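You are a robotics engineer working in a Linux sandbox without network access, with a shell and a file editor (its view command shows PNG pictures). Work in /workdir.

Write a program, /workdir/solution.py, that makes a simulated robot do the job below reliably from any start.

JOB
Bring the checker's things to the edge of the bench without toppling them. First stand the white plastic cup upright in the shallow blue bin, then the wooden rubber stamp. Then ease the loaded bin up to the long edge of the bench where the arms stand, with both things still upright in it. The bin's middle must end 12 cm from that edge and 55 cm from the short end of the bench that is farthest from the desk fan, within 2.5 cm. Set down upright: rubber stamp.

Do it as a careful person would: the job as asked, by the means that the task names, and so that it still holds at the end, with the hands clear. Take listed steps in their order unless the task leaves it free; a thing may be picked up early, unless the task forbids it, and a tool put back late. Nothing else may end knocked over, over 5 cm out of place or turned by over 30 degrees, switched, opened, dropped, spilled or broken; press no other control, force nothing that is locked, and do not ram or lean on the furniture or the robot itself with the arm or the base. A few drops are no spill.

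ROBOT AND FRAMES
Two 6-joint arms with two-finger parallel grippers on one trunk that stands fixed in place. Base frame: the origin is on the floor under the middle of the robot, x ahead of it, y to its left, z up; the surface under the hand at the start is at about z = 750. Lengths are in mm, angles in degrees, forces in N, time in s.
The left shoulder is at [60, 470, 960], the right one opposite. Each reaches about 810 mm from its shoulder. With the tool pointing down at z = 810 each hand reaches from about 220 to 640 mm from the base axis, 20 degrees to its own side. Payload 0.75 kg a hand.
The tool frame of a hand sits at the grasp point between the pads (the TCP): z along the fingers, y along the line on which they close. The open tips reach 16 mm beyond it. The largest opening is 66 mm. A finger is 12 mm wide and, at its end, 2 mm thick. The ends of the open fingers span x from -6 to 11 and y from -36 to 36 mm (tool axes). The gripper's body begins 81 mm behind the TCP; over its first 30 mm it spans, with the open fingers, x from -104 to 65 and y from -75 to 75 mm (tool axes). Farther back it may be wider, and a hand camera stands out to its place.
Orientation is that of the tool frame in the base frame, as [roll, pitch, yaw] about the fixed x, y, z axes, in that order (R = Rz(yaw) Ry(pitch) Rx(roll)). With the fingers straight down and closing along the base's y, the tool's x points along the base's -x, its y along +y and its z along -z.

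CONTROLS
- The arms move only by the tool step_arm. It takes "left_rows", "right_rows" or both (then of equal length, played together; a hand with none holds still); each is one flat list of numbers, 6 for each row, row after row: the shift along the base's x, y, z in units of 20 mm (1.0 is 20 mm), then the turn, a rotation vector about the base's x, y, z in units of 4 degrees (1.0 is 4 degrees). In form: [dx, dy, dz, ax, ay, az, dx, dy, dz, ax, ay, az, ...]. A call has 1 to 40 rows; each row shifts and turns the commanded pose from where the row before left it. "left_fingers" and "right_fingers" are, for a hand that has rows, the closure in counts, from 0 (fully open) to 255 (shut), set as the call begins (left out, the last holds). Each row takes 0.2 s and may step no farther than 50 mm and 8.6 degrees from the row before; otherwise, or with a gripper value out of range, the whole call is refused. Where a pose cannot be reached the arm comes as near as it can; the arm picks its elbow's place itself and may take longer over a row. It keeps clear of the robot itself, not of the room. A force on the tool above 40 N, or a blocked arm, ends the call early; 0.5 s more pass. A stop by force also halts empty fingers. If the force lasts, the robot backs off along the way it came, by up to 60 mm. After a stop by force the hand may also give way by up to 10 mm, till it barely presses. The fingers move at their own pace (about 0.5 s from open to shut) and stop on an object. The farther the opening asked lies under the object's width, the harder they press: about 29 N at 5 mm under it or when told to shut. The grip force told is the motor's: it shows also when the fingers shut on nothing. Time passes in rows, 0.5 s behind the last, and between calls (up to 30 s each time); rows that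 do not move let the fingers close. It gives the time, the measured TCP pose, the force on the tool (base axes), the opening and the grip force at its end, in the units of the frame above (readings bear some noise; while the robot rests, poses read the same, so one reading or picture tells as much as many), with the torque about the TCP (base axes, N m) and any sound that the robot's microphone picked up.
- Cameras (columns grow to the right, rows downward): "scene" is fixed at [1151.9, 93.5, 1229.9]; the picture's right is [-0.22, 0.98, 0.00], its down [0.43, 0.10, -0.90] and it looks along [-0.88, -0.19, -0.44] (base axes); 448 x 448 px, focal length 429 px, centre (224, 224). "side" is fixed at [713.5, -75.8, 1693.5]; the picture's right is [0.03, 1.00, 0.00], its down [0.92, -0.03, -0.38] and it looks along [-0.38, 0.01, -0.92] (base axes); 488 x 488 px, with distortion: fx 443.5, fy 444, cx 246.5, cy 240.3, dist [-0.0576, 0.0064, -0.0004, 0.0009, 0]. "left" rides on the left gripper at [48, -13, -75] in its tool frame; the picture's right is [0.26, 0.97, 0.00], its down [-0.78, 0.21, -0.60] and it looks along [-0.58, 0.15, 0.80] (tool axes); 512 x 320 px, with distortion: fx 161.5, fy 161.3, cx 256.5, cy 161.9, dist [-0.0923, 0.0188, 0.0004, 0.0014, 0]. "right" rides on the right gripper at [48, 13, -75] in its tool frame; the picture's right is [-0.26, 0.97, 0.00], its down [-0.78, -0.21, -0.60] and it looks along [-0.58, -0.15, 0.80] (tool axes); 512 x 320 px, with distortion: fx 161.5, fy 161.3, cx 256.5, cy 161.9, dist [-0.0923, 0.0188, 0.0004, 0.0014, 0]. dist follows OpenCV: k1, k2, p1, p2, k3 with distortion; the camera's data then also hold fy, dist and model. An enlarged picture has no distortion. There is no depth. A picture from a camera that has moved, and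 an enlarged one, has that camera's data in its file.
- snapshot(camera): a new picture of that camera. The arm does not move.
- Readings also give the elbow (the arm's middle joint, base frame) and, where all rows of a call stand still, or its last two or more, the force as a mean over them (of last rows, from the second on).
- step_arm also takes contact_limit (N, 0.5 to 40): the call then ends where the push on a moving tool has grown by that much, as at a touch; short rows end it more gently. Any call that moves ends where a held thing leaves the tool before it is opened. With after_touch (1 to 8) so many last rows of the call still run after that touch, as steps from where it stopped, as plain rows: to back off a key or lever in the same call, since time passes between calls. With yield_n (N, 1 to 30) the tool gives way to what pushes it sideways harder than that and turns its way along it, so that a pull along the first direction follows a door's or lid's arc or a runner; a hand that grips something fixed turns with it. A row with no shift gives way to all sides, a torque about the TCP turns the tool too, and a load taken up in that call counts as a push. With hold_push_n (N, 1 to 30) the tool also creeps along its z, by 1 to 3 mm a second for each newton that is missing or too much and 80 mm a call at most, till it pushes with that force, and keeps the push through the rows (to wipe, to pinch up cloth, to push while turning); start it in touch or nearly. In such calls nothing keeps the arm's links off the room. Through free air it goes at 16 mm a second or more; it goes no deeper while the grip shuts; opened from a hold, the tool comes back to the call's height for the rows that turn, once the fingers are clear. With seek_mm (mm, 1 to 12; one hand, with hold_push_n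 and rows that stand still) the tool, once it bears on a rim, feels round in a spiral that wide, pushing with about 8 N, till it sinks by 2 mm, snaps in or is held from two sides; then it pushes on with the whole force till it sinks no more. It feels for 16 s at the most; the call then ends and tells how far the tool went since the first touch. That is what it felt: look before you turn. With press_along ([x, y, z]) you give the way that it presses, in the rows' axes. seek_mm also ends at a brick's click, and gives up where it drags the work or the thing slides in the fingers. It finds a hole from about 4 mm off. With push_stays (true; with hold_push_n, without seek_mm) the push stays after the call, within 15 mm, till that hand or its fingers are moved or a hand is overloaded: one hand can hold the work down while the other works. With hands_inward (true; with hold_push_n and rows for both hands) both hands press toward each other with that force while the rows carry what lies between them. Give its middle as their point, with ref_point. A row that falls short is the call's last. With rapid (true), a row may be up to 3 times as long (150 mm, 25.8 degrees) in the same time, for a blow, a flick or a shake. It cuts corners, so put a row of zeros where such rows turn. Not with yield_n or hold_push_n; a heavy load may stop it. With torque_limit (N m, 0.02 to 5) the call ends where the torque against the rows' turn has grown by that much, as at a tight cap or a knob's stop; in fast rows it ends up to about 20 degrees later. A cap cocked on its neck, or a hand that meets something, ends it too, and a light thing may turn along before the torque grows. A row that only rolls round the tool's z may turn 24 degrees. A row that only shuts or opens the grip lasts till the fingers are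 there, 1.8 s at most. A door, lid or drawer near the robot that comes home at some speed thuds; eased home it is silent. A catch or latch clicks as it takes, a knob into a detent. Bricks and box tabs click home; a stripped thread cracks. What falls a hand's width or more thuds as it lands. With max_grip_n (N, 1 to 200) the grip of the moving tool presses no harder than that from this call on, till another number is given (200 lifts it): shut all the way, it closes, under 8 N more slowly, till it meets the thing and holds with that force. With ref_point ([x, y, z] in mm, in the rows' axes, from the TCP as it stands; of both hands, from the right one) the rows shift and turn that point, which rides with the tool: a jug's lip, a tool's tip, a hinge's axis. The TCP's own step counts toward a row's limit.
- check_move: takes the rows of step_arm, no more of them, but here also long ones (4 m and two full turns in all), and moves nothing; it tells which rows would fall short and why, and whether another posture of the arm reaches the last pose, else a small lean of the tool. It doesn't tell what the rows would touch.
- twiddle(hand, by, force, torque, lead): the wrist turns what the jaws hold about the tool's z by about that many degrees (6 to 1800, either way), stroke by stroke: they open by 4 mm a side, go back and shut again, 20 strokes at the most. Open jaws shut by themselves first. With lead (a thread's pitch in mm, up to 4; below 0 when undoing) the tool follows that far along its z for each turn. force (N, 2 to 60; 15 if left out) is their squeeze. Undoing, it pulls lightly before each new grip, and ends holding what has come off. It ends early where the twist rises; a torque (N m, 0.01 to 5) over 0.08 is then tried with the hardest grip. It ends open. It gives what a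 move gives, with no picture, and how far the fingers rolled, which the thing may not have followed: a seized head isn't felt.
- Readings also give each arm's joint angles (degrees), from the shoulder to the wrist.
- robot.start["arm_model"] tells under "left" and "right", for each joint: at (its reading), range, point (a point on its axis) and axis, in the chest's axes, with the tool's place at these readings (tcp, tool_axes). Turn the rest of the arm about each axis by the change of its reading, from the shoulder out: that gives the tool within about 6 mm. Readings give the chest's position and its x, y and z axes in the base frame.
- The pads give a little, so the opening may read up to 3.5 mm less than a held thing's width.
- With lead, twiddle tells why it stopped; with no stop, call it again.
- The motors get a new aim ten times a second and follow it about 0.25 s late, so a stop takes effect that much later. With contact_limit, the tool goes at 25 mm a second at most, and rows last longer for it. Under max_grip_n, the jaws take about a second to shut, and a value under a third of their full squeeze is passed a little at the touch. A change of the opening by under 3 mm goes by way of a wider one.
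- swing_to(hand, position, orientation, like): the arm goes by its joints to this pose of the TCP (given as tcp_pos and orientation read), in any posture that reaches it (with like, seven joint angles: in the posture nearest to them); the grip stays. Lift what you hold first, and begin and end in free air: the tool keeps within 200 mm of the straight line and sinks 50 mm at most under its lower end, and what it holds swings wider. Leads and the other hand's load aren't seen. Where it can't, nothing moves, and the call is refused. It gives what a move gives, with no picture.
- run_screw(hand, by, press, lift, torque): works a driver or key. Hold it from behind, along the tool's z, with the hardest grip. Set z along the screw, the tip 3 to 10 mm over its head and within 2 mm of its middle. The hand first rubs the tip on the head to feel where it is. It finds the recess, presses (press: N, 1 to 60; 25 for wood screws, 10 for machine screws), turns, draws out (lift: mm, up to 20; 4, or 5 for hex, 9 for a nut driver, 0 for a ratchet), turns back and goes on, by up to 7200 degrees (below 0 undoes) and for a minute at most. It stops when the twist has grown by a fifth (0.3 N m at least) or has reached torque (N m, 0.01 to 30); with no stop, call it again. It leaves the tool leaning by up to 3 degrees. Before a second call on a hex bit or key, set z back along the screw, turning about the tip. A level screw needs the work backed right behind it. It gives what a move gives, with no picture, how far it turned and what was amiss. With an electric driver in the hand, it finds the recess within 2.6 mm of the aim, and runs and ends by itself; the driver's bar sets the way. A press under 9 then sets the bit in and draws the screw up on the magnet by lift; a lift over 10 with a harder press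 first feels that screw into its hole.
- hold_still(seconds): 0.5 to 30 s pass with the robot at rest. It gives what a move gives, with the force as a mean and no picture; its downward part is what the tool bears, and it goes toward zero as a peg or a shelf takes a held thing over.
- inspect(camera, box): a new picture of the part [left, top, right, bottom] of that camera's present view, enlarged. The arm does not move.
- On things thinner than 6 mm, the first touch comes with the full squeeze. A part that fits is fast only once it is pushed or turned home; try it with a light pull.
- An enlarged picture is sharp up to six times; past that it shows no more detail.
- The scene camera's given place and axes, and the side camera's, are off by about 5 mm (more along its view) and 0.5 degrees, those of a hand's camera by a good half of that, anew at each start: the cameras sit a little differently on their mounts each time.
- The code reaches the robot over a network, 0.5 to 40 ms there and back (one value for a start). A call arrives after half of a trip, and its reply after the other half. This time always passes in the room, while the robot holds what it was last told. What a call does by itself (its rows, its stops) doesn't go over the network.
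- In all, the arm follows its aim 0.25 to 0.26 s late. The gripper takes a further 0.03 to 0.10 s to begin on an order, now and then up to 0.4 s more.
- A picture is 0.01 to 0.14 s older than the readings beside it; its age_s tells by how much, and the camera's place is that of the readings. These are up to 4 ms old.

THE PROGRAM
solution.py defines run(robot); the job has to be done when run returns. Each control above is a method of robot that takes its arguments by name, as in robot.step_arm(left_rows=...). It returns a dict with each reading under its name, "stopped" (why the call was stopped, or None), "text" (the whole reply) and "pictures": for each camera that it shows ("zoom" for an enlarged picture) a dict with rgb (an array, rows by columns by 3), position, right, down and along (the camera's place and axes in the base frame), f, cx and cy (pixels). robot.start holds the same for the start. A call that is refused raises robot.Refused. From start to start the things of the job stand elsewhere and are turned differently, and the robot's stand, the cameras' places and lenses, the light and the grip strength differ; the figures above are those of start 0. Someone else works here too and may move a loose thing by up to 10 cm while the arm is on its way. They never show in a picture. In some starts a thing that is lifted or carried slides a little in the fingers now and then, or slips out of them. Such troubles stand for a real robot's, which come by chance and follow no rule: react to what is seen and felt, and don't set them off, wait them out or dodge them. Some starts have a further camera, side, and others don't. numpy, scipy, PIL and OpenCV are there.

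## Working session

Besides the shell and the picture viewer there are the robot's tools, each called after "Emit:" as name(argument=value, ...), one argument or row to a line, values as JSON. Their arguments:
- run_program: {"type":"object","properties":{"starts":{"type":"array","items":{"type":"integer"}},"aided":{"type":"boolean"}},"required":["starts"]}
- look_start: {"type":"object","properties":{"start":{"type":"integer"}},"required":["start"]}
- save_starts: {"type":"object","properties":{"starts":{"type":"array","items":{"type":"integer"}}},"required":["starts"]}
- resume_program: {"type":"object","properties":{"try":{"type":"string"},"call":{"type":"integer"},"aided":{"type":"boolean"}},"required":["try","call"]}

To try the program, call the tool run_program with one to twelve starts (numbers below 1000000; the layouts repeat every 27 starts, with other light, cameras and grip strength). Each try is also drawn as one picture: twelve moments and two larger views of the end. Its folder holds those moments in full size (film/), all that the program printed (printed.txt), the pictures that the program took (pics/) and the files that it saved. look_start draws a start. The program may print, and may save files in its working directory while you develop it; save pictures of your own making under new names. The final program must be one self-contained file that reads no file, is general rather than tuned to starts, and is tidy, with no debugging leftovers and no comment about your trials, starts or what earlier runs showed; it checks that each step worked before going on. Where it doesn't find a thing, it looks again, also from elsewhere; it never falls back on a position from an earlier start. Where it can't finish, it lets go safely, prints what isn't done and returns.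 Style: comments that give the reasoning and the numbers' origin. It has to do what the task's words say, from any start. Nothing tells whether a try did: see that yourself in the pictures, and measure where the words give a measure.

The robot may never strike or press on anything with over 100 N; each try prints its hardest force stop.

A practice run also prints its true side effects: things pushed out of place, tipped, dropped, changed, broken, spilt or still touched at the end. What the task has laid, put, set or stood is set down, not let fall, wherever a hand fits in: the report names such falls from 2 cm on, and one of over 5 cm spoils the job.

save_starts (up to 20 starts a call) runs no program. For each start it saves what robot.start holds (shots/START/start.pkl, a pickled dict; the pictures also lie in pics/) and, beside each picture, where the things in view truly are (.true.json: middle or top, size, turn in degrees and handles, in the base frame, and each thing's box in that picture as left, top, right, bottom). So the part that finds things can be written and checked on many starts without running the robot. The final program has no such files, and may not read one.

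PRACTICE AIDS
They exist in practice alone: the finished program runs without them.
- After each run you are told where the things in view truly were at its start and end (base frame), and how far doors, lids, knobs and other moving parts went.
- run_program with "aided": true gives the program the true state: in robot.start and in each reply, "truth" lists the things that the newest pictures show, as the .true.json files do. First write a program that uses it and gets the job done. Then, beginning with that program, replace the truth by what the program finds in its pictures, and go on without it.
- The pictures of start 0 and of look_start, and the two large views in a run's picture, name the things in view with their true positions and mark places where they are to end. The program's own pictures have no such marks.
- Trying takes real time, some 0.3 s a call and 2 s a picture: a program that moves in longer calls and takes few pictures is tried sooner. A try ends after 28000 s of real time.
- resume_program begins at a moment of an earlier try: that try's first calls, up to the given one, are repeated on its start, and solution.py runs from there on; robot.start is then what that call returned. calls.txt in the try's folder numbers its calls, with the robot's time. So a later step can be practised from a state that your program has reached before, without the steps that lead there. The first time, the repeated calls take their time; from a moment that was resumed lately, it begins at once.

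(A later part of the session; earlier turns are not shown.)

```bash
cd /workdir && sed -n 420,820p solution.py
```

```text
    return np.array([white, np.median(yellow[np.abs(red - white) < 0.015])])


def white_on(cup, views):
    """The colour cast of a camera, from the white cup: unlike the stripes it is seldom overexposed."""
    tints = []
    for view in views:
        mask = np.zeros(view.clear.shape, np.uint8)
        cv2.fillConvexPoly(mask, cv2.convexHull(view.project(cup.placed(CUP.points)).astype(np.int32)), 1)
        mask = (cv2.erode(mask, disc(2)) > 0) & view.clear & (view.rgb.max(2) < 250)
        tints.append(np.c_[view.tints[0][mask], view.tints[1][mask]])
    tints = np.concatenate(tints)
    # The pink cloth shines on the cup, so the correction is taken at two thirds, and 0.05 at the most.
    return views[0].white + (2 / 3 * np.clip(np.median(tints, 0), -0.075, 0.075) if len(tints) > 500 else 0)


def over_bin(bin_, points, margin=0.0):
    return (np.abs(bin_.local(points)[..., :2]) < BIN_SIZE / 2 + margin).all(-1)


def among(others, views):
    """Copies of the views that allow for other things: blind where the cup or the stamp shows, aware of the bin."""
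    views = [copy.copy(view) for view in views]
    for view, other in itertools.product(views, others):
        if other.shape is BIN:
            view.bin = other
        else:
            view.hide(other.placed(part) for part in other.shape.parts)
    return views


def behind_wall(points, view):
    """Whether a wall of the bin stands between the points and the camera."""
    bin_ = view.bin
    if bin_ is None:
        return np.zeros(points.shape[:-1], bool)
    # What counts is where the line of sight passes the rim's height.
    rise = np.clip((bin_.p[2] + BIN_TOP - points[..., 2:]) / np.maximum(view.C[2] - points[..., 2:], 1), 0, 1)
    at_rim = points + rise * (view.C - points)
    within = over_bin(bin_, points, -BIN_LIP)
    crosses = over_bin(bin_, at_rim) | over_bin(bin_, (points + at_rim) / 2)
    return (rise[..., 0] > 0) & np.where(within, ~over_bin(bin_, at_rim, -BIN_LIP - 3), crosses)


def outline(thing, view):
    """Points of the thing that lie on its outline in this view, and the outward way from each."""
    parts = [thing.placed(part) for part in thing.shape.parts]
    ahead = unit(unit(np.concatenate(parts) - view.C).mean(0))
    across = unit(np.cross(ahead, [0.6, 0.8, 0.01]))
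    axes = np.array([across, np.cross(ahead, across), ahead]).T

    def flat(points):
        local = (points - view.C) @ axes
        return local[:, :2] / np.maximum(local[:, 2:], 1e-3)

    # Each edge of a part's outline spans a wall with the camera. A point within all walls of another part is covered.
    hulls = [part[cv2.convexHull(flat(part).astype(np.float32), returnPoints=False).ravel()] for part in parts]
    walls = [unit(np.cross(np.roll(hull, -1, 0) - view.C, hull - view.C)) for hull in hulls]
    # Thirty points along the thing's length are enough, and closer than two pixels they would tell nothing new.
    spacing = max(thing.shape.length / 30, 2 * view.pixel_at(thing.middle))
    points, outward = [], []
    for hull, wall in zip(hulls, walls):
        edge = np.roll(hull, -1, 0) - hull
        lengths = np.linalg.norm(np.cross(edge, unit(hull - view.C)), axis=1)
        ends = np.cumsum(lengths)
        along = np.arange(spacing / 2, ends[-1], spacing)
        k = np.searchsorted(ends, along)
        spots = hull[k] + edge[k] * (1 - (ends[k] - along) / lengths[k])[:, None]
        free = np.ones(len(k), bool)
        for other in walls:
            if other is not wall:
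                free &= ((spots - view.C) @ other.T).max(1) > 0.5
        points.append(spots[free])
        outward.append(wall[k][free])
    return np.concatenate(points), np.concatenate(outward)


def edge_profiles(thing, view, reach):
    """Samples the picture across the outline. Gives the points, their outward ways, the offsets (mm),
    how much the thing seems to end at each offset, and whether that could be seen."""
    points, outward = outline(thing, view)
    pixel = view.pixel_at(thing.middle)
    step = max(0.4 * pixel, reach / 20)
    # An edge is the difference of two bands, each 2.5 mm or two pixels wide so as to span the camera's blur.
    width = int(max(2.5, 2 * pixel) / step) + 1
    count = int(reach / step) + 1
    offsets = step * (np.arange(-count - width, count + width) + 0.5)
    uv = view.project(points[:, None] + offsets[:, None] * outward[:, None])

    def either_side(values):
        total = np.cumsum(np.pad(values, ((0, 0), (1, 0))), 1)
        means = (total[:, width:] - total[:, :-width]) / width
        return means[:, :-width], means[:, width:]

    seen = sum(either_side(~view.shows(uv, view.clear) | behind_wall(points, view)[:, None])) == 0
    inner, outer = either_side(sample(likeness(view, thing.shape), uv))
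    contrast = inner - outer
    if thing.shape is CUP and reach <= 8:
        # Before a white stripe of the cloth the cup's edge shows in brightness alone.
        inner_light, outer_light = either_side(np.log(sample(view.rgb, uv)[..., 1] + 8.0))
        contrast += 0.8 * np.minimum(inner, outer) * ramp(np.abs(inner_light - outer_light), 0.03, 0.12)
    return points, outward, step * np.arange(-count, count + 1), contrast * seen, seen


def fit(thing, views, reaches=(12, 8, 5, 3), give=None, enough=0.4):
    """Moves the thing until its outline lies on the pictures' edges, which are sought nearer and nearer.

    The columns of give are the motions (shift of the middle, turn) by which it may well be off;
    by default it slides and turns on its floor. For enough, see quality."""
    first = thing
    if give is None:
        give = np.diag([20.0, 20.0, 0, 0, 0, 0.4])
    amounts = np.zeros(give.shape[1])
    for reach in reaches:
        slopes, misses, weights = [], [], []
        for view in views:
            points, outward, offsets, contrast, seen = edge_profiles(thing, view, reach)
            # Nearer edges are preferred, and one that borders on something unseen may not be the real one.
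            best = (contrast * (1 - 0.4 * (offsets / reach) ** 2)).argmax(1)
            rows = np.arange(len(best))
            whole = seen[rows, np.maximum(best - 1, 0)] & seen[rows, (best + 1) % len(offsets)]
            slopes.append(np.c_[outward, np.cross(points - thing.middle, outward)] @ give)
            misses.append(offsets[best])
            # Neighbouring points err alike, so each counts as a fifth of a measurement of 1 mm and a pixel.
            weights.append(0.2 * ramp(contrast[rows, best] * whole, 0.25, 0.7) / (1 + view.pixel_at(points) ** 2))
        slopes, misses, weights = map(np.concatenate, (slopes, misses, weights))
        change = np.zeros_like(amounts)
        # Least squares, three times over, with ever less say for edges that disagree with the rest.
        for scale in (1.0, 0.5, 0.3):
            robust = weights / (1 + ((misses - slopes @ change) / (scale * reach)) ** 2) ** 2
            normal = (slopes.T * robust) @ slopes + np.eye(len(amounts))
            change = np.linalg.solve(normal, slopes.T @ (robust * misses) - amounts)
        amounts += change
        shift, twist = (give @ amounts).reshape(2, 3)
        thing = first.moved(turn(twist), first.middle + shift - turn(twist) @ first.middle)
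    thing.quality = quality(thing, views, enough)
    return thing


def quality(thing, views, enough):
    """The share of the outline that has the thing's colour inside it and another outside.

    It counts in full only if the views together show enough of one whole outline."""
    total = weight = 0.0
    for view in views:
        # The bin is allowed more play, for its ribs and since the cameras' errors grow over its length.
        _, _, _, contrast, seen = edge_profiles(thing, view, 3 if thing.shape is BIN else 1.5)
        seen = seen.all(1)
        if len(seen):
            total += contrast.max(1)[seen].sum() / len(seen)
            weight += seen.mean()
    return total / max(weight, enough)


# The search's cell is a twentieth of a thing's length; this many cells hold half of the thing and four round it.
SEARCH_PAD = 14


def floor_under(bin_, xy):
    return BENCH_Z + (BIN_FLOOR if bin_ is not None and over_bin(bin_, np.r_[xy, BENCH_Z], -BIN_LIP) else 0)


def match_volume(votes, thing, cell, heights):
    """For each place, the mean vote inside the thing less half the mean vote round it."""
    span = np.arange(-SEARCH_PAD, SEARCH_PAD + 1) * cell
    grid = np.stack(np.meshgrid(span, span, heights, indexing="ij"), -1)
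    away = thing.outside_by(grid)
    inside, around = away < 0, (away > cell) & (away < 4 * cell)
    kernel = (inside / inside.sum() - 0.5 * around / around.sum()).astype(np.float32)
    return sum(cv2.filter2D(votes[..., k], -1, kernel[..., k]) for k in range(len(heights)))


def search(shape, views, low, high):
    """Fits of the shape, standing or lying, at the likeliest places between the corners low and high."""
    cell = shape.length / 20
    xs, ys = (np.arange(a - SEARCH_PAD * cell, b + SEARCH_PAD * cell, cell) for a, b in zip(low, high))
    heights = np.arange(8, CUP_TOP, 16)
    # Each view votes on whether each cell of the space over the bench has the shape's colour.
    grid = np.stack(np.meshgrid(xs, ys, BENCH_Z + heights, indexing="ij"), -1)
    votes, voters = np.zeros(grid.shape[:3], np.float32), np.zeros(grid.shape[:3], np.float32)
    for view in views:
        uv = view.project(grid)
        seen = view.shows(uv, view.clear) & ~behind_wall(grid, view)
        votes += seen * sample(likeness(view, shape), uv)
        voters += seen
    # A cell that no view shows gets a quarter, which speaks neither for nor against it.
    votes = (votes + 0.05) / (voters + 0.2)
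    found = []
    for lean, angles in shape.rests:
        scores = [match_volume(votes, shape.resting(lean, yaw, np.zeros(2), 0), cell, heights) for yaw in angles]
        scores = np.array(scores)[:, SEARCH_PAD:-SEARCH_PAD, SEARCH_PAD:-SEARCH_PAD]
        # The four best peaks are tried, as far as they score more than unseen space does.
        for _ in range(4):
            k, i, j = np.unravel_index(scores.argmax(), scores.shape)
            if scores[k, i, j] < 0.12:
                break
            xy = np.array([xs[SEARCH_PAD + i], ys[SEARCH_PAD + j]])
            guess = shape.resting(lean, angles[k], xy, floor_under(views[0].bin, xy))
            found.append(fit(guess, views, reaches=(4 * cell, 3 * cell, 2 * cell, 5, 3)))
            scores[:, max(i - 6, 0):i + 7, max(j - 6, 0):j + 7] = 0
    return found


# ---------------------------------------------------------------------------------------------------------------------
# The arms
# ---------------------------------------------------------------------------------------------------------------------

# From the robot's data: the largest opening, the time of a row, and the tool's axes when it points down.
FULL_GAP, ROW_SECONDS = 66.0, 0.2
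TOOL_DOWN = np.diag([-1.0, 1.0, -1.0])
# Of the seven joint readings the third has no range: the arms have six joints.
JOINTS = [0, 1, 3, 4, 5, 6]
# The sharp corner of each open fingertip in tool axes, as the hand cameras see it.
FINGERTIPS = np.array([[7.5, -33.7, 16.5], [7.5, 33.7, 16.5]])
# From the point where the wrist's three axes meet to the TCP, by the arm's model.
WRIST = 200.0
# The joints' friction reads as a force on the tool, the more so the straighter the arm. With the wrist farther
# than this from the shoulder, the elbow is bent by under 45 degrees and that force can reach the robot's stop of 40 N.
EASY_STRETCH = 560.0
# The robot's own table: its front edge and its top.
TABLE_X, TABLE_Z = 165.0, 838.0


class Trouble(Exception):
    """A step did not work out."""


def wrapped(angle):
    return (angle + np.pi) % (2 * np.pi) - np.pi


def pointing(yaw, tilt=0.0):
    """The tool straight down, tilted forward about its closing line, then turned about the vertical (degrees)."""
    return turn(UP * np.radians(yaw)) @ turn([0, -np.radians(tilt), 0]) @ TOOL_DOWN


def yaw_of(R):
    """The tool's turn about the vertical, taken from its closing line."""
    return np.arctan2(-R[..., 0, 1], R[..., 1, 1])


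class Arm:
    """One arm. Its readings are off by some degrees, so its true pose comes from a model taught by its camera."""

    def __init__(self, robot, name, readings):
        self.robot, self.name, self.readings = robot, name, readings
        model, chest = robot.start["arm_model"][name], np.array(robot.start["chest position"])
        axes = np.array(robot.start["chest axes"])
        self.points = chest + np.array(model["point"])[JOINTS] @ axes
        self.axes = unit(np.array(model["axis"])[JOINTS] @ axes)
        self.zero = np.radians(model["at"])[JOINTS]
        self.limits = np.radians(model["range"])[JOINTS]
        self.tool = (np.array(model["tool_axes"]) @ axes).T, chest + np.array(model["tcp"]) @ axes
        self.shoulder = self.points[1]
        self.side = np.sign(self.shoulder[1])
        # The camera's mount in tool axes, as the robot's data give it.
        right, along = unit(np.array([0.256 * self.side, 0.967, 0])), np.array([-0.577, 0.153 * self.side, 0.803])
        along = unit(along - right * (along @ right))
        self.mount_R = np.array([right, np.cross(along, right), along]).T
        self.mount_p = np.array([48.3, -12.8 * self.side, -75.1])
        # Six joint offsets, then a shift and a turn of the whole arm.
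        self.errors = np.zeros(12)
        self.sightings = []

    @property
    def joints(self):
        return np.radians(self.readings[self.name + "_joint angles"])[JOINTS]

    @property
    def gap(self):
        return self.readings[self.name + "_finger_gap"]

    def chain(self, joints):
        """Tool axes, TCP and Jacobian for each row of joint angles."""
        joints = np.atleast_2d(joints)
        R, t = np.tile(np.eye(3), (len(joints), 1, 1)), np.zeros((len(joints), 3))
        points, axes = [], []
        for k in range(6):
            points.append(R @ self.points[k] + t)
            axes.append(R @ self.axes[k])
            R = R @ turn(np.outer(joints[:, k] - self.zero[k], self.axes[k]))
            t = points[-1] - R @ self.points[k]
        p = R @ self.tool[1] + t
        columns = [np.c_[np.cross(axis, p - point), axis] for point, axis in zip(points, axes)]
        return R @ self.tool[0], p, np.stack(columns, -1)

    def truly(self, joints):
        """The same with the errors that the camera has taught."""
        R, p, slope = self.chain(joints + self.errors[:6])
        whole = turn(self.errors[9:])
        return whole @ R, p @ whole.T + self.errors[6:9], slope

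    @property
    def pose(self):
        R, p, _ = self.truly(self.joints)
        return R[0], p[0]

    @property
    def camera_pose(self):
        R, p = self.pose
        return R @ self.mount_R, p + R @ self.mount_p

    def hide_in(self, view):
        """Masks the gripper's body and the forearm in another camera's view: lit, they are too grey to tell."""
        R, p = self.pose
        # The body's size is from the robot's data; the links are some 90 mm thick.
        ball = lathe([(25, -38), (45, 0), (25, 38)], 8)
        wrist, elbow = p - WRIST * R[:, 2], np.array(self.readings[self.name + "_elbow"])
        body = np.array(list(itertools.product((-104, 65), (-75, 75), (-81, -135)))) @ R.T + p
        view.hide([body, np.r_[ball + p - 125 * R[:, 2], ball + wrist], np.r_[ball + wrist, ball + elbow]])

    def find_mount(self, views):
        """Corrects the camera's place on the gripper by where it sees the open fingertips."""
        # Only what rides with the camera stays black, under 0.4 of the cloth's light, in all of its pictures.
        bright = np.max([view.rgb.max(2) / view.level for view in views], 0).astype(np.float32)
        soft = cv2.GaussianBlur(ramp(bright, 0.3, 0.55), (0, 0), 0.8)
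        black = np.argwhere(opened(bright < 0.42, 1))[:, ::-1]
        eye = copy.copy(views[0])
        eye.R, eye.C = self.mount_R, self.mount_p
        seen = []
        for tip in FINGERTIPS:
            expected = eye.project(tip)
            way = eye.project(tip + [2, -np.sign(tip[1]), 2]) - expected
            # The tip is the black pixel farthest that way, within the 22 pixels that the mount could be off by.
            near = black[np.linalg.norm(black - expected, axis=1) < 22]
            if not len(near):
                return
            corner = near[(near @ way).argmax()].astype(np.float32).reshape(1, 1, 2)
            seen.append(cv2.cornerSubPix(soft, corner, (4, 4), (-1, -1), (3, 30, 0.01)).ravel())

        def misses(shift):
            """Half a pixel of measuring error weighs as much as 3 mm of mounting error."""
            return np.r_[(eye.project(FINGERTIPS - shift) - seen).ravel() / 0.5, shift / 3]

        # A fit that is off by several times these errors has mistaken something else for a tip.
        best = optimize.least_squares(misses, np.zeros(3))
        if best.cost < 10:
            self.mount_p = self.mount_p + best.x

    def learn(self, view):
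        """Adds a picture whose true camera pose is known, and fits the errors to all such pictures."""
        self.sightings.append((view.joints, view.R, view.C))
        joints, camera_R, camera_p = map(np.array, zip(*self.sightings))
        seen_R = camera_R @ self.mount_R.T
        seen_p = camera_p - seen_R @ self.mount_p
        # A sighting is good to 1 mm and 0.2 degrees.
        weights = np.tile(np.repeat([1.0, np.radians(0.2)], 3) ** -2, (len(joints), 1))
        # Sag and play vary with the posture, so the newest counts most.
        weights[-1] *= 8
        # The joints are off by some 3 degrees, the map by 4 mm and half a degree.
        trust = np.repeat([np.radians(3), np.radians(3), 4.0, np.radians(0.5)], 3) ** -2
        for _ in range(4):
            R, p, slope = self.truly(joints)
            miss = np.c_[seen_p - p, rotvec_of(seen_R @ R.transpose(0, 2, 1))]
            whole = np.tile(np.eye(6), (len(joints), 1, 1))
            whole[:, :3, 3:] = np.cross(p[:, None], np.eye(3))
            slope = np.concatenate([slope, whole], 2)
            self.errors += np.linalg.solve(np.einsum("nij,ni,nik->jk", slope, weights, slope) + np.diag(trust),
                                           np.einsum("nij,ni,ni->j", slope, weights, miss) - trust * self.errors)

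    def stretch(self, R, p):
        """How far the wrist is from the shoulder with the tool at this pose."""
        return np.linalg.norm(p - WRIST * R[..., 2] - self.shoulder, axis=-1)

    def eased(self, R, p):
        """The tool's orientation, leaned about the TCP as far as it takes for an easy stretch."""
        excess = max(self.stretch(R, p) - EASY_STRETCH, 0)
        return turn(unit(np.cross(self.shoulder - p, R[:, 2])) * excess / WRIST) @ R

    def bearing(self, p):
        """The direction of a place from the shoulder, seen from above."""
        return np.arctan2(*(p - self.shoulder).T[1::-1])

    def heading(self, R, p):
        """The tool's yaw, counted so that it jumps only where the wrist's roll ends: facing its own shoulder."""
        return self.bearing(p) + wrapped(yaw_of(R) - self.bearing(p))

    def solve(self, R, p):
        """Joint readings that put the tool truly at each pose, and the degrees left to a joint's limit."""
        R, p = np.reshape(R, (-1, 3, 3)), np.reshape(p, (-1, 3))
        joints = np.tile(self.zero, (len(p), 1))
        # The search begins from the start posture, swung and rolled toward the pose.
        swing = self.bearing(p) - self.bearing(self.tool[1])
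        joints[:, 0] += swing * np.sign(self.axes[0, 2])
        joints[:, 5] += (yaw_of(R) - yaw_of(self.tool[0]) - swing) * np.sign(self.axes[5, 2])
        # A radian of turn weighs as much as the 200 mm from the wrist to the TCP.
        scale = np.repeat([1.0, 200.0], 3)
        for _ in range(25):
            now_R, now_p, slope = self.truly(joints)
            miss = np.c_[p - now_p, rotvec_of(R @ now_R.transpose(0, 2, 1))] * scale
            if np.abs(miss).max() < 0.05:
                break
            # Damped Newton steps of 0.4 radians at most stay in the same posture of the arm.
            slope = slope * scale[:, None]
            normal = slope.transpose(0, 2, 1) @ slope + 100 * np.eye(6)
            step = np.linalg.solve(normal, slope.transpose(0, 2, 1) @ miss[..., None])[..., 0]
            joints += step / np.maximum(1, np.abs(step).max(1, keepdims=True) / 0.4)
        joints = wrapped(joints)
        spare = np.degrees(np.minimum(joints - self.limits[:, 0], self.limits[:, 1] - joints).min(1))
        return joints, np.where(np.abs(miss).max(1) < 1, spare, -np.inf)
```

View /workdir/runs/027_start154/film.png

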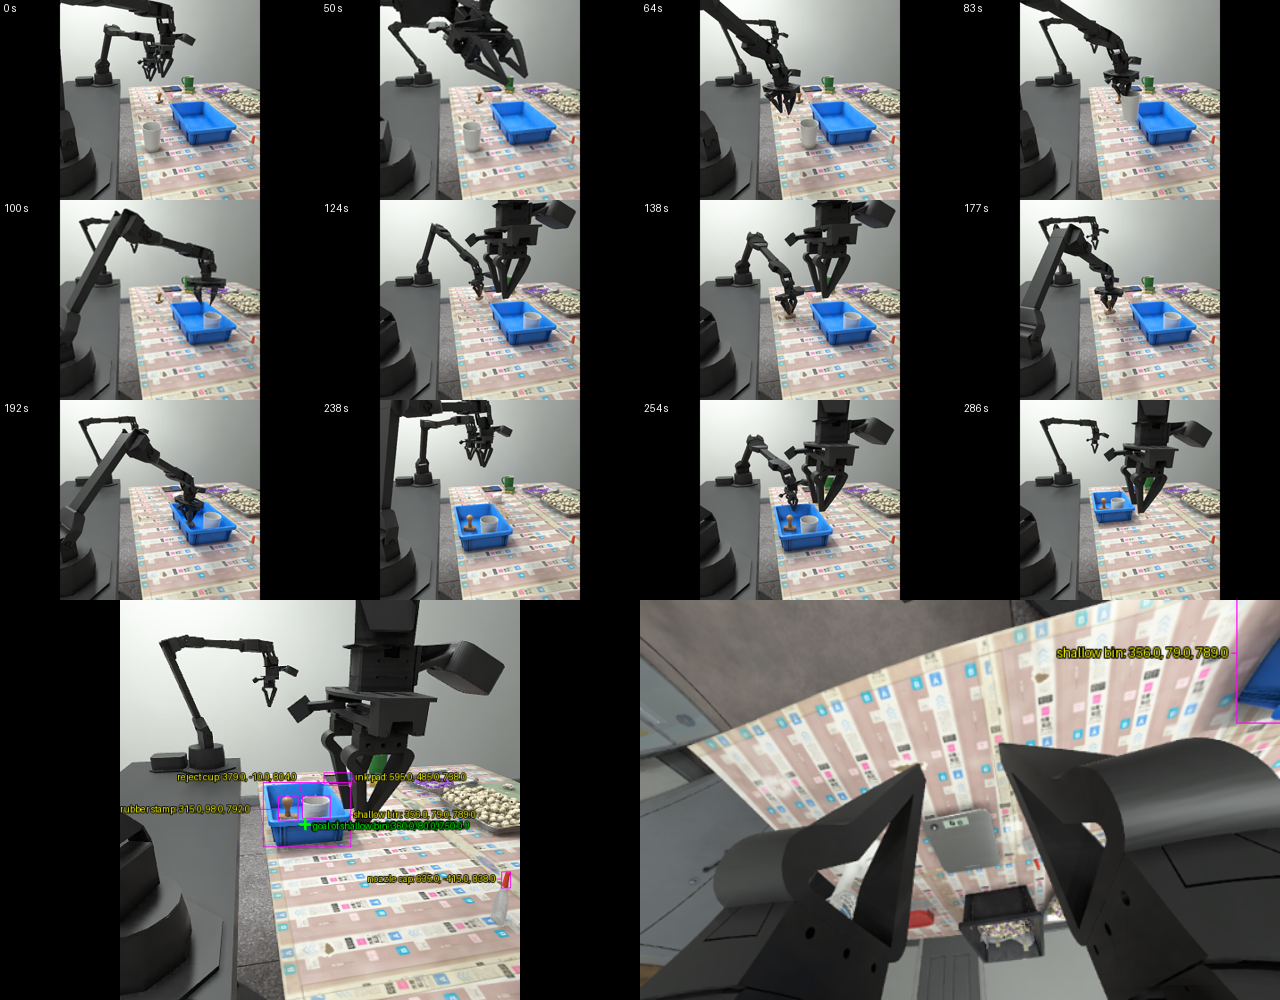

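```bash
cd /workdir && sed -n 820,1240p solution.py
```

```text
    def rows_to(self, R, p, count):
        """Rows that start and end softly and take the tool straight to a true pose."""
        (from_R, to_R), (from_p, to_p), _ = self.chain(np.r_[[self.joints], self.solve(R, p)[0]])
        # The turn is split in two, so that the spin about the vertical goes the way round that the wrist allows.
        spin = self.heading(to_R, to_p) - self.heading(from_R, from_p)
        lean = rotvec_of(turn(-spin * UP) @ to_R @ from_R.T)
        pace = np.minimum(np.minimum(np.arange(count), np.arange(count)[::-1]) + 1, 3)
        share = np.r_[0, np.cumsum(pace) / pace.sum()]
        way = turn(np.outer(share * spin, UP)) @ turn(np.outer(share, lean))
        turns = np.degrees(rotvec_of(way[1:] @ way[:-1].transpose(0, 2, 1)))
        # Rows count in units of 20 mm and 4 degrees.
        return np.c_[np.outer(np.diff(share), to_p - from_p) / 20, turns / 4]

    def rows_needed(self, R, p, speed):
        """How many rows a move takes at this speed (mm/s); a call has room for 38 and the two still ones."""
        now_R, now_p = self.pose
        spin = self.heading(R, p) - self.heading(now_R, now_p)
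        angle = np.degrees(abs(spin) + np.linalg.norm(rotvec_of(turn(-spin * UP) @ R @ now_R.T)))
        # 6.5 degrees keeps a row under its limit of 8.6; the soft start and end add two rows.
        steady = max(np.linalg.norm(p - now_p) / (speed * ROW_SECONDS), angle / 6.5)
        return 1 if steady < 0.7 else int(min(steady + 3, 38))

    def held_back(self, R, above, p):
        """Whether the robot would stop the way down from above to the pose, as too near to its own body."""
        # Beyond 100 mm from its table, neither fingers nor wrist are in question.
        if min(p[0], (p - WRIST * R[:, 2])[0]) > TABLE_X + 100:
            return False
        # The command may have to lead the tool by 4 mm, down and toward the robot.
        rows = np.r_[self.rows_to(R, above, 4).ravel(), (p - above - [4, 0, 4]) / 20, 0, 0, 0]
        return "robot's body" in self.robot.check_move(**{self.name + "_rows": rows.tolist()})["text"]

    def step(self, **arguments):
        """One call of step_arm. Gives why it was stopped, if it was."""
        try:
            reply = self.robot.step_arm(**arguments)
        except self.robot.Refused as refusal:
            raise Trouble(f"a move was refused: {refusal}") from refusal
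        self.readings.update(reply)
        return reply["stopped"]

    def off(self, R, p):
        """How far the tool is from a pose: mm, with a degree counted as 1.5 mm (the length of a held thing)."""
        now_R, now_p = self.pose
        return max(np.linalg.norm(p - now_p), 1.5 * np.degrees(np.linalg.norm(rotvec_of(R @ now_R.T))))

    def move(self, R, p, speed=170, within=15.0, tries=4):
        """Goes straight to a true pose. The soft joints fall short, so it adds the rest till it is within reach."""
        for _ in range(tries):
            go_together({self: (R, p)}, speed)
            if self.off(R, p) < within:
                break

    def fingers(self, gap):
        """Opens or shuts to that gap. Four still rows give the fingers their 0.5 s and the delay before it."""
        counts = int(round(255 * (1 - gap / FULL_GAP)))
        # A stop by force halts the fingers too, but also takes the strain off the arm, so it is worth repeating.
        for _ in range(3):
            stopped = self.step(**{self.name + "_rows": [0] * 24, self.name + "_fingers": counts})
            if not stopped:
                return
        raise Trouble(f"the fingers were stopped: {stopped}")


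def go_together(poses, speed=170):
    """One call that moves each arm to its pose. Two still rows at the end let the lagging joints arrive."""
    # On a nearly straight arm a stop by force may be friction alone, so there it is believed only the second time.
    straight = any(max(arm.stretch(*arm.pose), arm.stretch(*pose)) > EASY_STRETCH for arm, pose in poses.items())
    for _ in range(2 if straight else 1):
        count = max(arm.rows_needed(*pose, speed) for arm, pose in poses.items())
        stopped = next(iter(poses)).step(**{arm.name + "_rows": arm.rows_to(*pose, count).ravel().tolist() + [0] * 12
                                            for arm, pose in poses.items()})
        if not stopped:
            return
        if "force" not in stopped:
            break
    raise Trouble(f"a move was stopped: {stopped}")


# ---------------------------------------------------------------------------------------------------------------------
# The cameras, tied to the map
# ---------------------------------------------------------------------------------------------------------------------

class Mosaic:
    """The plans of the survey blended into one, each cell mostly from the views that show it sharpest."""

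    def __init__(self, views):
        total = self.detail = self.light = 0
        for view in views:
            plan = Plan(view)
            weight = cv2.blur((plan.valid * plan.sharpness ** 3).astype(np.float32), (5, 5)) * plan.valid
            total = total + weight
            self.detail = self.detail + plan.detail * weight[..., None]
            self.light = self.light + np.log(plan.rgb.max(2) / np.float32(view.level) + 0.05) * weight
        self.valid = total > 0
        self.detail /= total[..., None] + 1e-9
        self.light /= total + 1e-9


class Room:
    """The robot's two arms and its cameras, all tied to one map of the bench."""

    def __init__(self, robot):
        self.robot = robot
        readings = dict(robot.start)
        self.arms = {name: Arm(robot, name, readings) for name in ("left", "right")}
        self.fixed = [name for name in robot.start["pictures"] if name not in self.arms]
        self.reference, self.mosaic = {}, None

    def snapshot(self, camera):
        """A new picture with its camera's pose as read."""
        white = self.reference[camera].white if camera in self.reference else (0.0, 0.0)
        view = View(self.robot.snapshot(camera=camera)["pictures"][camera], camera, white)
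        if camera in self.arms:
            view.joints = self.arms[camera].joints
        return view

    def both_to(self, x, y, z, yaw=0, tilt=0):
        """The left hand to this pose and the right one to its mirror image."""
        go_together({arm: (pointing(arm.side * yaw, tilt), np.array([x, arm.side * y, z], float))
                     for arm in self.arms.values()})

    def survey(self, height):
        """Pictures the bench from above with both hands, and finds from the cloth's print where they truly were."""
        views = []
        # These places span each arm's reach, so that its errors show, and their pictures overlap by over half.
        for x, y in ((340, 160), (460, 200), (480, 430), (290, 400), (310, 600)):
            self.both_to(x, y, height)
            views += [self.snapshot(name) for name in self.arms]
        views += [self.snapshot(name) for name in self.fixed]
        # 24 mm is under half the cloth's stripe period; one hand's views err alike, so they are tied first.
        tie_views(views, 24, same_camera=True)
        tie_views(views, 24)
        tie_views(views, 8)
        self.mosaic = Mosaic(views)
        self.balance(views, white_of)
        for camera, arm in self.arms.items():
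            own = [view for view in views if view.camera == camera]
            arm.find_mount(own)
            arm.sightings = []
            for view in own:
                arm.learn(view)
        return views

    def balance(self, views, white_from):
        """Sets each camera's white, for these views and for all later ones."""
        for camera in list(self.arms) + self.fixed:
            own = [view for view in views if view.camera == camera]
            white = white_from(own)
            for view in own:
                view.balance(white)
            self.reference[camera] = own[-1]

    def picture(self, camera):
        """A new picture with its camera's true pose."""
        view, known = self.snapshot(camera), self.reference[camera]
        view.R, view.C = known.R, known.C
        if camera in self.fixed:
            for arm in self.arms.values():
                arm.hide_in(view)
        else:
            arm = self.arms[camera]
            view.R, view.C = view.R0, view.C0 = arm.camera_pose
            # The taught arm is good to 3 mm and 0.6 degrees, which shifts the print by 14 mm at the very most.
            view.doubt = (3.0, 0.6)
            here, there = match_plans(Plan(view), self.mosaic, 14)
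            # With little cloth in view, as down in the bin, the taught arm alone is the better guide.
            if len(here) >= 20:
                adjust([view], [(view, view.rays_to(here), None, there)])
                arm.learn(view)
        return view

    def pictures(self, *arms):
        """New pictures from these hands and from the fixed cameras."""
        return [self.picture(camera) for camera in [arm.name for arm in arms] + self.fixed]

    def from_both_hands(self, *pose):
        self.both_to(*pose)
        return [self.picture(camera) for camera in self.arms]


# ---------------------------------------------------------------------------------------------------------------------
# The bin's goal: the fan and the bench's edges
# ---------------------------------------------------------------------------------------------------------------------

# The measures that the job gives.
GOAL_FROM_EDGE, GOAL_FROM_END = 120.0, 550.0


def fan_evidence(view):
    """How fan-like each place on the bench looks in this view (0 to 1).

    The fan is a white foot 170 mm across, with the pink cloth round it and blue blades 265 mm above it."""
    places = np.array(list(itertools.product(range(250, 1000, 15), range(-1300, 1300, 15), [BENCH_Z])))
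    red, yellow, _ = view.tints

    def share(image, profile):
        """The image's mean on these rings (radius, height) round each place; half of them must be in view."""
        uv = view.project(places[:, None] + lathe(profile, 12))
        seen = view.shows(uv, view.clear)
        return (sample(image.astype(np.float32), uv) * seen).sum(1) / np.maximum(seen.sum(1), 6 * len(profile))

    foot = share(likeness(view, CUP), [(40, 25), (65, 20)])
    cloth = share(ramp(red, 0.04, 0.1), [(110, 0), (135, 0)])
    blades = share(ramp(red + yellow, -0.12, -0.3), [(r, z) for r in (20, 50) for z in (205, 235, 265, 295)])
    # The cloth is half pink, and wires and gaps leave a third of the head blue.
    return np.minimum(foot, np.minimum(cloth / 0.5, blades / 0.33))


def edge_points(mosaic, starts, outward):
    """Where the cloth gives way to the floor, going outward from each of these points in a lane 60 mm wide."""
    lane = np.outer(np.arange(700), outward)[:, None] + np.outer(np.arange(-30, 31, CELL), [-outward[1], outward[0]])
    points = []
    for start in starts:
        cells = (start + lane - PLAN_ORIGIN)[..., ::-1] / CELL
        # The median across the lane ignores the print; where most of the lane is unseen, it is not a number.
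        light = np.where(sample(mosaic.valid.astype(np.float32), cells) < 1, np.nan, sample(mosaic.light, cells))
        profile = np.sort(light, 1)[:, light.shape[1] // 2]
        # Pink and white are equally bright in their red. The floor is darker by 0.35 or more, 18 mm past the edge
        # at the latest, and unlike a dark thing on the bench it stays so for the next 160 mm.
        beyond = np.fmax.reduce(np.lib.stride_tricks.sliding_window_view(profile[18:], 160), 1)
        drops = np.flatnonzero(profile[:len(beyond)] - beyond > 0.22)
        if len(drops):
            # Shade on the cloth draws the drop out inward, so the edge is taken two thirds of the way down.
            stretch = profile[drops[0]:drops[0] + 26]
            lower = stretch < (stretch[0] + 2 * np.nanmin(stretch)) / 3
            points.append(start + (drops[0] + lower.argmax() - 0.5) * outward)
    return np.reshape(points, (-1, 2))


def line_through(points, normals):
    """The line (outward normal, offset) with one of these normals that many points lie on, to within 4 mm."""
    offsets = np.array(normals) @ points.T
    agree = np.clip(1 - ((offsets[:, :, None] - offsets[:, None]) / 4) ** 2, 0, 1)
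    support = agree.sum(2)
    if support.max(initial=0) < 4:
        raise Trouble("the bench's edge is not to be seen")
    k = support.max(1).argmax()
    # Tape along the edge can make a second line farther in, so of two strong lines the outer one counts.
    i = np.where(support[k] > 0.6 * support.max(), offsets[k], -np.inf).argmax()
    return normals[k], np.median(offsets[k, np.abs(offsets[k] - offsets[k, i]) < 6])


def side_without_fan(room):
    """+1 if the fan stands at the bench's right end, -1 if at its left. Each hand looks out toward its own end."""
    evidence = []
    poses = (340, 430, 1100, 58, 55), (330, 560, 1110, 52, 52), (380, 480, 1130, 40, 55), (300, 520, 1130, 70, 50)
    for pose in poses:
        evidence.append([fan_evidence(view) for view in room.from_both_hands(*pose)])
        # Averaged place by place, since chance likenesses do not line up from two viewpoints.
        left, right = np.mean(evidence, 0).max(1)
        # It takes two viewpoints, about half of a perfect match, and a clear lead over the other end.
        if len(evidence) > 1 and max(left, right) > 0.45 and min(left, right) < 0.7 * max(left, right):
            return 1 if right > left else -1
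    raise Trouble("the fan is not to be seen")


def find_goal(views, side):
    """Where the bin's middle is to end, from the bench's near edge and its end on the given side."""
    mosaic = Mosaic(views)
    # The near edge is sought from the middle of the hands' reach, the end from 400 mm out to that side.
    points = edge_points(mosaic, [(450, y) for y in range(-570, 571, 30)], np.array([-1, 0]))
    # The robot faces the bench, to within 3 degrees, and the bench is square-cornered.
    normals = [-np.array([np.cos(a), np.sin(a)]) for a in np.radians(np.arange(-3, 3.01, 0.1))]
    near, edge = line_through(points[points[:, 0] > TABLE_X + 10], normals)
    outward = side * np.array([near[1], -near[0]])
    points = edge_points(mosaic, [(edge - depth) * near + 400 * outward for depth in range(45, 400, 30)], outward)
    _, end = line_through(points, [outward])
    return (edge - GOAL_FROM_EDGE) * near + (end - GOAL_FROM_END) * outward


# ---------------------------------------------------------------------------------------------------------------------
# Planning: which hand, which grip, which spot
# ---------------------------------------------------------------------------------------------------------------------

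# Upper arm and forearm add up to 606 mm; at 597 the elbow is still bent by 20 degrees.
STRETCH = 597.0
# With the TCP this high the fingertips pass over 30 mm above a standing cup.
TRAVEL_Z = 900.0
# The deepest grip puts the fingertips 50 mm past the top of a thing; this far back they are clear of it.
NEAR = 56.0
# The jaws' opening round a thing: 10 mm or more to either side of what they grip.
OPENING = {CUP: 36.0, STAMP: 52.0, BIN: 40.0}
# Carried this high, a thing passes 20 mm over the cup, the tallest thing about the bin.
CARRY = CUP_TOP + 20
# A thing that is stood up where it lies dips by 20 mm as it turns; this lift keeps it off the bench.
RIGHTING_LIFT = 35.0
# A grip comes out up to 3 mm off its plan, and must still do then.
SLACK = 3.0
TURNS = turn(np.outer(np.radians(np.arange(0, 360, 15)), UP))

# A pose of the tool. Costs are squared shares of what is comfortable, so that they can be added up.
Way = collections.namedtuple("Way", "cost arm R p")
# A place for a thing's foot, and the orientations it may have there: unless given, upright and turned any way.
Spot = collections.namedtuple("Spot", "cost p turns", defaults=[TURNS])


def box_points(*spans):
    """A grid of points, at most 13 mm apart, in the box with these spans in x, y and z."""
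    return list(itertools.product(*(np.linspace(low, high, int((high - low) / 13) + 2) for low, high in spans)))


def gripper_points(arm, gap):
    """Points on the hand, in tool axes. The outer sizes are from the robot's data, the rest from pictures of it."""
    points = []
    for z in np.arange(16, -70, -8):
        # Over its first 56 mm a finger's face widens from 12 to 50 mm, and its narrow back rises from 3 to 24 mm.
        swell = min((16 - z) / 56, 1)
        for half_width, y in ((6 + 19 * swell, gap / 2), (6 + 4 * swell, gap / 2 + 3 + 21 * swell)):
            points += itertools.product(np.linspace(-half_width, half_width, 5), (-y, y), [z])
    camera_y = arm.mount_p[1]
    rail = box_points((-25, 25), (-75, 75), (-82, -70))
    camera = box_points((45, 65), (camera_y - 10, camera_y + 10), (-85, -73))
    stalk = box_points((25, 45), (camera_y - 5, camera_y + 5), (-84, -78))
    bracket = box_points((-104, -50), (-25, 25), (-105, -81))
    motor = box_points((-30, 30), (-30, 30), (-140, -100))
    return np.array(points + rail + camera + stalk + bracket + motor)


def cup_radius(height):
    """The radius of the middle of the cup's wall, which is 1.6 mm thick."""
    return CUP_RADIUS - 0.8 - (CUP_TOP - height) * np.tan(CUP_TAPER)


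def distance_to(thing, points):
    """Roughly how far each point is from the thing; the cup and the bin are hollow."""
    local = thing.local(points)
    if thing.shape is BIN:
        beyond = (np.abs(local[:, :2]) - BIN_SIZE / 2).max(1)
        walls = np.maximum(np.abs(beyond + BIN_LIP / 2) - BIN_LIP / 2, local[:, 2] - BIN_TOP)
        return np.minimum(walls, np.maximum(beyond, local[:, 2] - BIN_FLOOR))
    if thing.shape is CUP:
        beyond = np.hypot(local[:, 0], local[:, 1]) - cup_radius(local[:, 2])
        return np.maximum(np.abs(beyond), np.abs(local[:, 2] - CUP_TOP / 2) - CUP_TOP / 2)
    return thing.outside_by(points)


def clearance(points, things):
    """The least distance of the points from the bench, the robot's table and the things."""
    # Nothing reaches higher than the cup, so higher points need not be tried.
    points = points[points[:, 2] < BENCH_Z + CARRY]
    gaps = [points[:, 2] - BENCH_Z, np.maximum(points[:, 0] - TABLE_X, points[:, 2] - TABLE_Z)]
    return np.min(gaps + [distance_to(thing, points) for thing in things], initial=np.inf)


def way_back(thing):
    """The direction in which the fingers leave a thing: out of the cup's mouth, else upward."""
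    return thing.R[:, 2] if thing.shape is CUP else UP


def hover_over(p, lift=NEAR + 20, back=UP):
    """The place at travelling height from which the hand comes down to a grip."""
    return np.r_[(p + NEAR * back)[:2], max(p[2] + lift, TRAVEL_Z)]


def choose(arm, options, gap, things, lift=NEAR + 20, back=UP, slack=0.0):
    """The cheapest option (cost, R, p) that the arm reaches, also from above, without touching the things.

    With slack, so many more mm of room and of reach must be left."""
    if not options:
        return None
    cost, R, p = map(np.array, zip(*options))
    above = np.array([hover_over(each, lift, back) for each in p])
    stretch = np.maximum(arm.stretch(R, p), arm.stretch(R, above))
    roll = wrapped(yaw_of(R) - arm.bearing(p))
    # A stretched arm sags, and a wrist rolled by over 150 degrees is at its limit.
    cost = cost + 3 * ramp(stretch, 540, STRETCH) ** 2 + (roll / np.radians(90)) ** 2
    hand = gripper_points(arm, gap)
    path = np.r_[np.outer(np.linspace(0, NEAR, 5), back), [NEAR * back + 20 * UP]]
    for k in np.argsort(cost):
        # 5 mm is twice the error of the taught arm; 8 degrees leave each joint room for corrections.
        if (stretch[k] < STRETCH - slack and abs(roll[k]) < np.radians(150)
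                and clearance((hand @ R[k].T + p[k] + path[:, None]).reshape(-1, 3), things) > 5 + slack
                and arm.solve([R[k], R[k]], [p[k], above[k]])[1].min() > 8
                and not arm.held_back(R[k], above[k], p[k])):
            return Way(cost[k], arm, R[k], p[k])
    return None


def cheapest(ways):
    return min(filter(None, ways), key=lambda way: way.cost, default=None)


def grips_on(shape, lying):
    """Poses (cost, R, p) of the tool in the thing's frame. Tilting the tool lengthens its reach.

    A lying thing is taken aslant, so that the hand is above the bench both before and after it is stood up."""
    # Beyond 50 degrees the inner finger would foul the cup's mouth; beyond 110 the hand would meet the stamp's block.
    most = 110 if lying and shape is STAMP else 50
    for tilt in [*range(-most, -39, 10), *range(40, most + 1, 10)] if lying else range(0, most + 1, 10):
        R, cost = pointing(0, tilt), (tilt / 20) ** 2
        if shape is CUP:
            # The cup is wider than the jaws open, so they pinch its wall, 33 mm deep, with either finger inside.
            height = CUP_TOP + 17 * R[2, 2]
            for side in (1, -1):
                yield cost, turn([-side * CUP_TAPER, 0, 0]) @ R, np.array([0, side * cup_radius(height), height])
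        elif lying:
            # The knob's middle is 15 mm over the bench, so the fingertips get only 7 mm past it.
            yield cost, R, KNOB_HEIGHT * UP - 9 * R[:, 2]
        else:
            # Deep in the fingers and toward their upper edge, the knob can slide down by over 20 mm and stay held.
            yield cost, R, (KNOB_HEIGHT - 8) * UP + 13 * R[:, 2]
            # Shallower grips hold less surely, but reach farther and keep the hand higher over the bin's wall.
            yield cost + 3, R, (KNOB_HEIGHT - 8) * UP + 3 * R[:, 2]
            yield cost + 6, R, (KNOB_HEIGHT - 5) * UP - 2 * R[:, 2]


def plan_setting(arm, shape, R, p, spots, others, slack):
    """The best way to set a thing, held at (R, p) in its own frame, on one of the spots."""
    options = [(spot.cost, about @ R, spot.p + about @ p) for spot in spots for about in spot.turns]
    return choose(arm, options, OPENING[shape], others, CARRY, slack=slack)


def grips_toward(arms, shape, spots, others, slack=SLACK, lying=False):
    """The grips (ways in the thing's frame) with which a hand can stand the thing on one of the spots."""
    grips = []
    for arm, (cost, R, p) in itertools.product(arms, grips_on(shape, lying)):
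        setting = plan_setting(arm, shape, R, p, spots, others, slack)
        if setting:
            grips.append(Way(cost + setting.cost, arm, R, p))
    return grips
```

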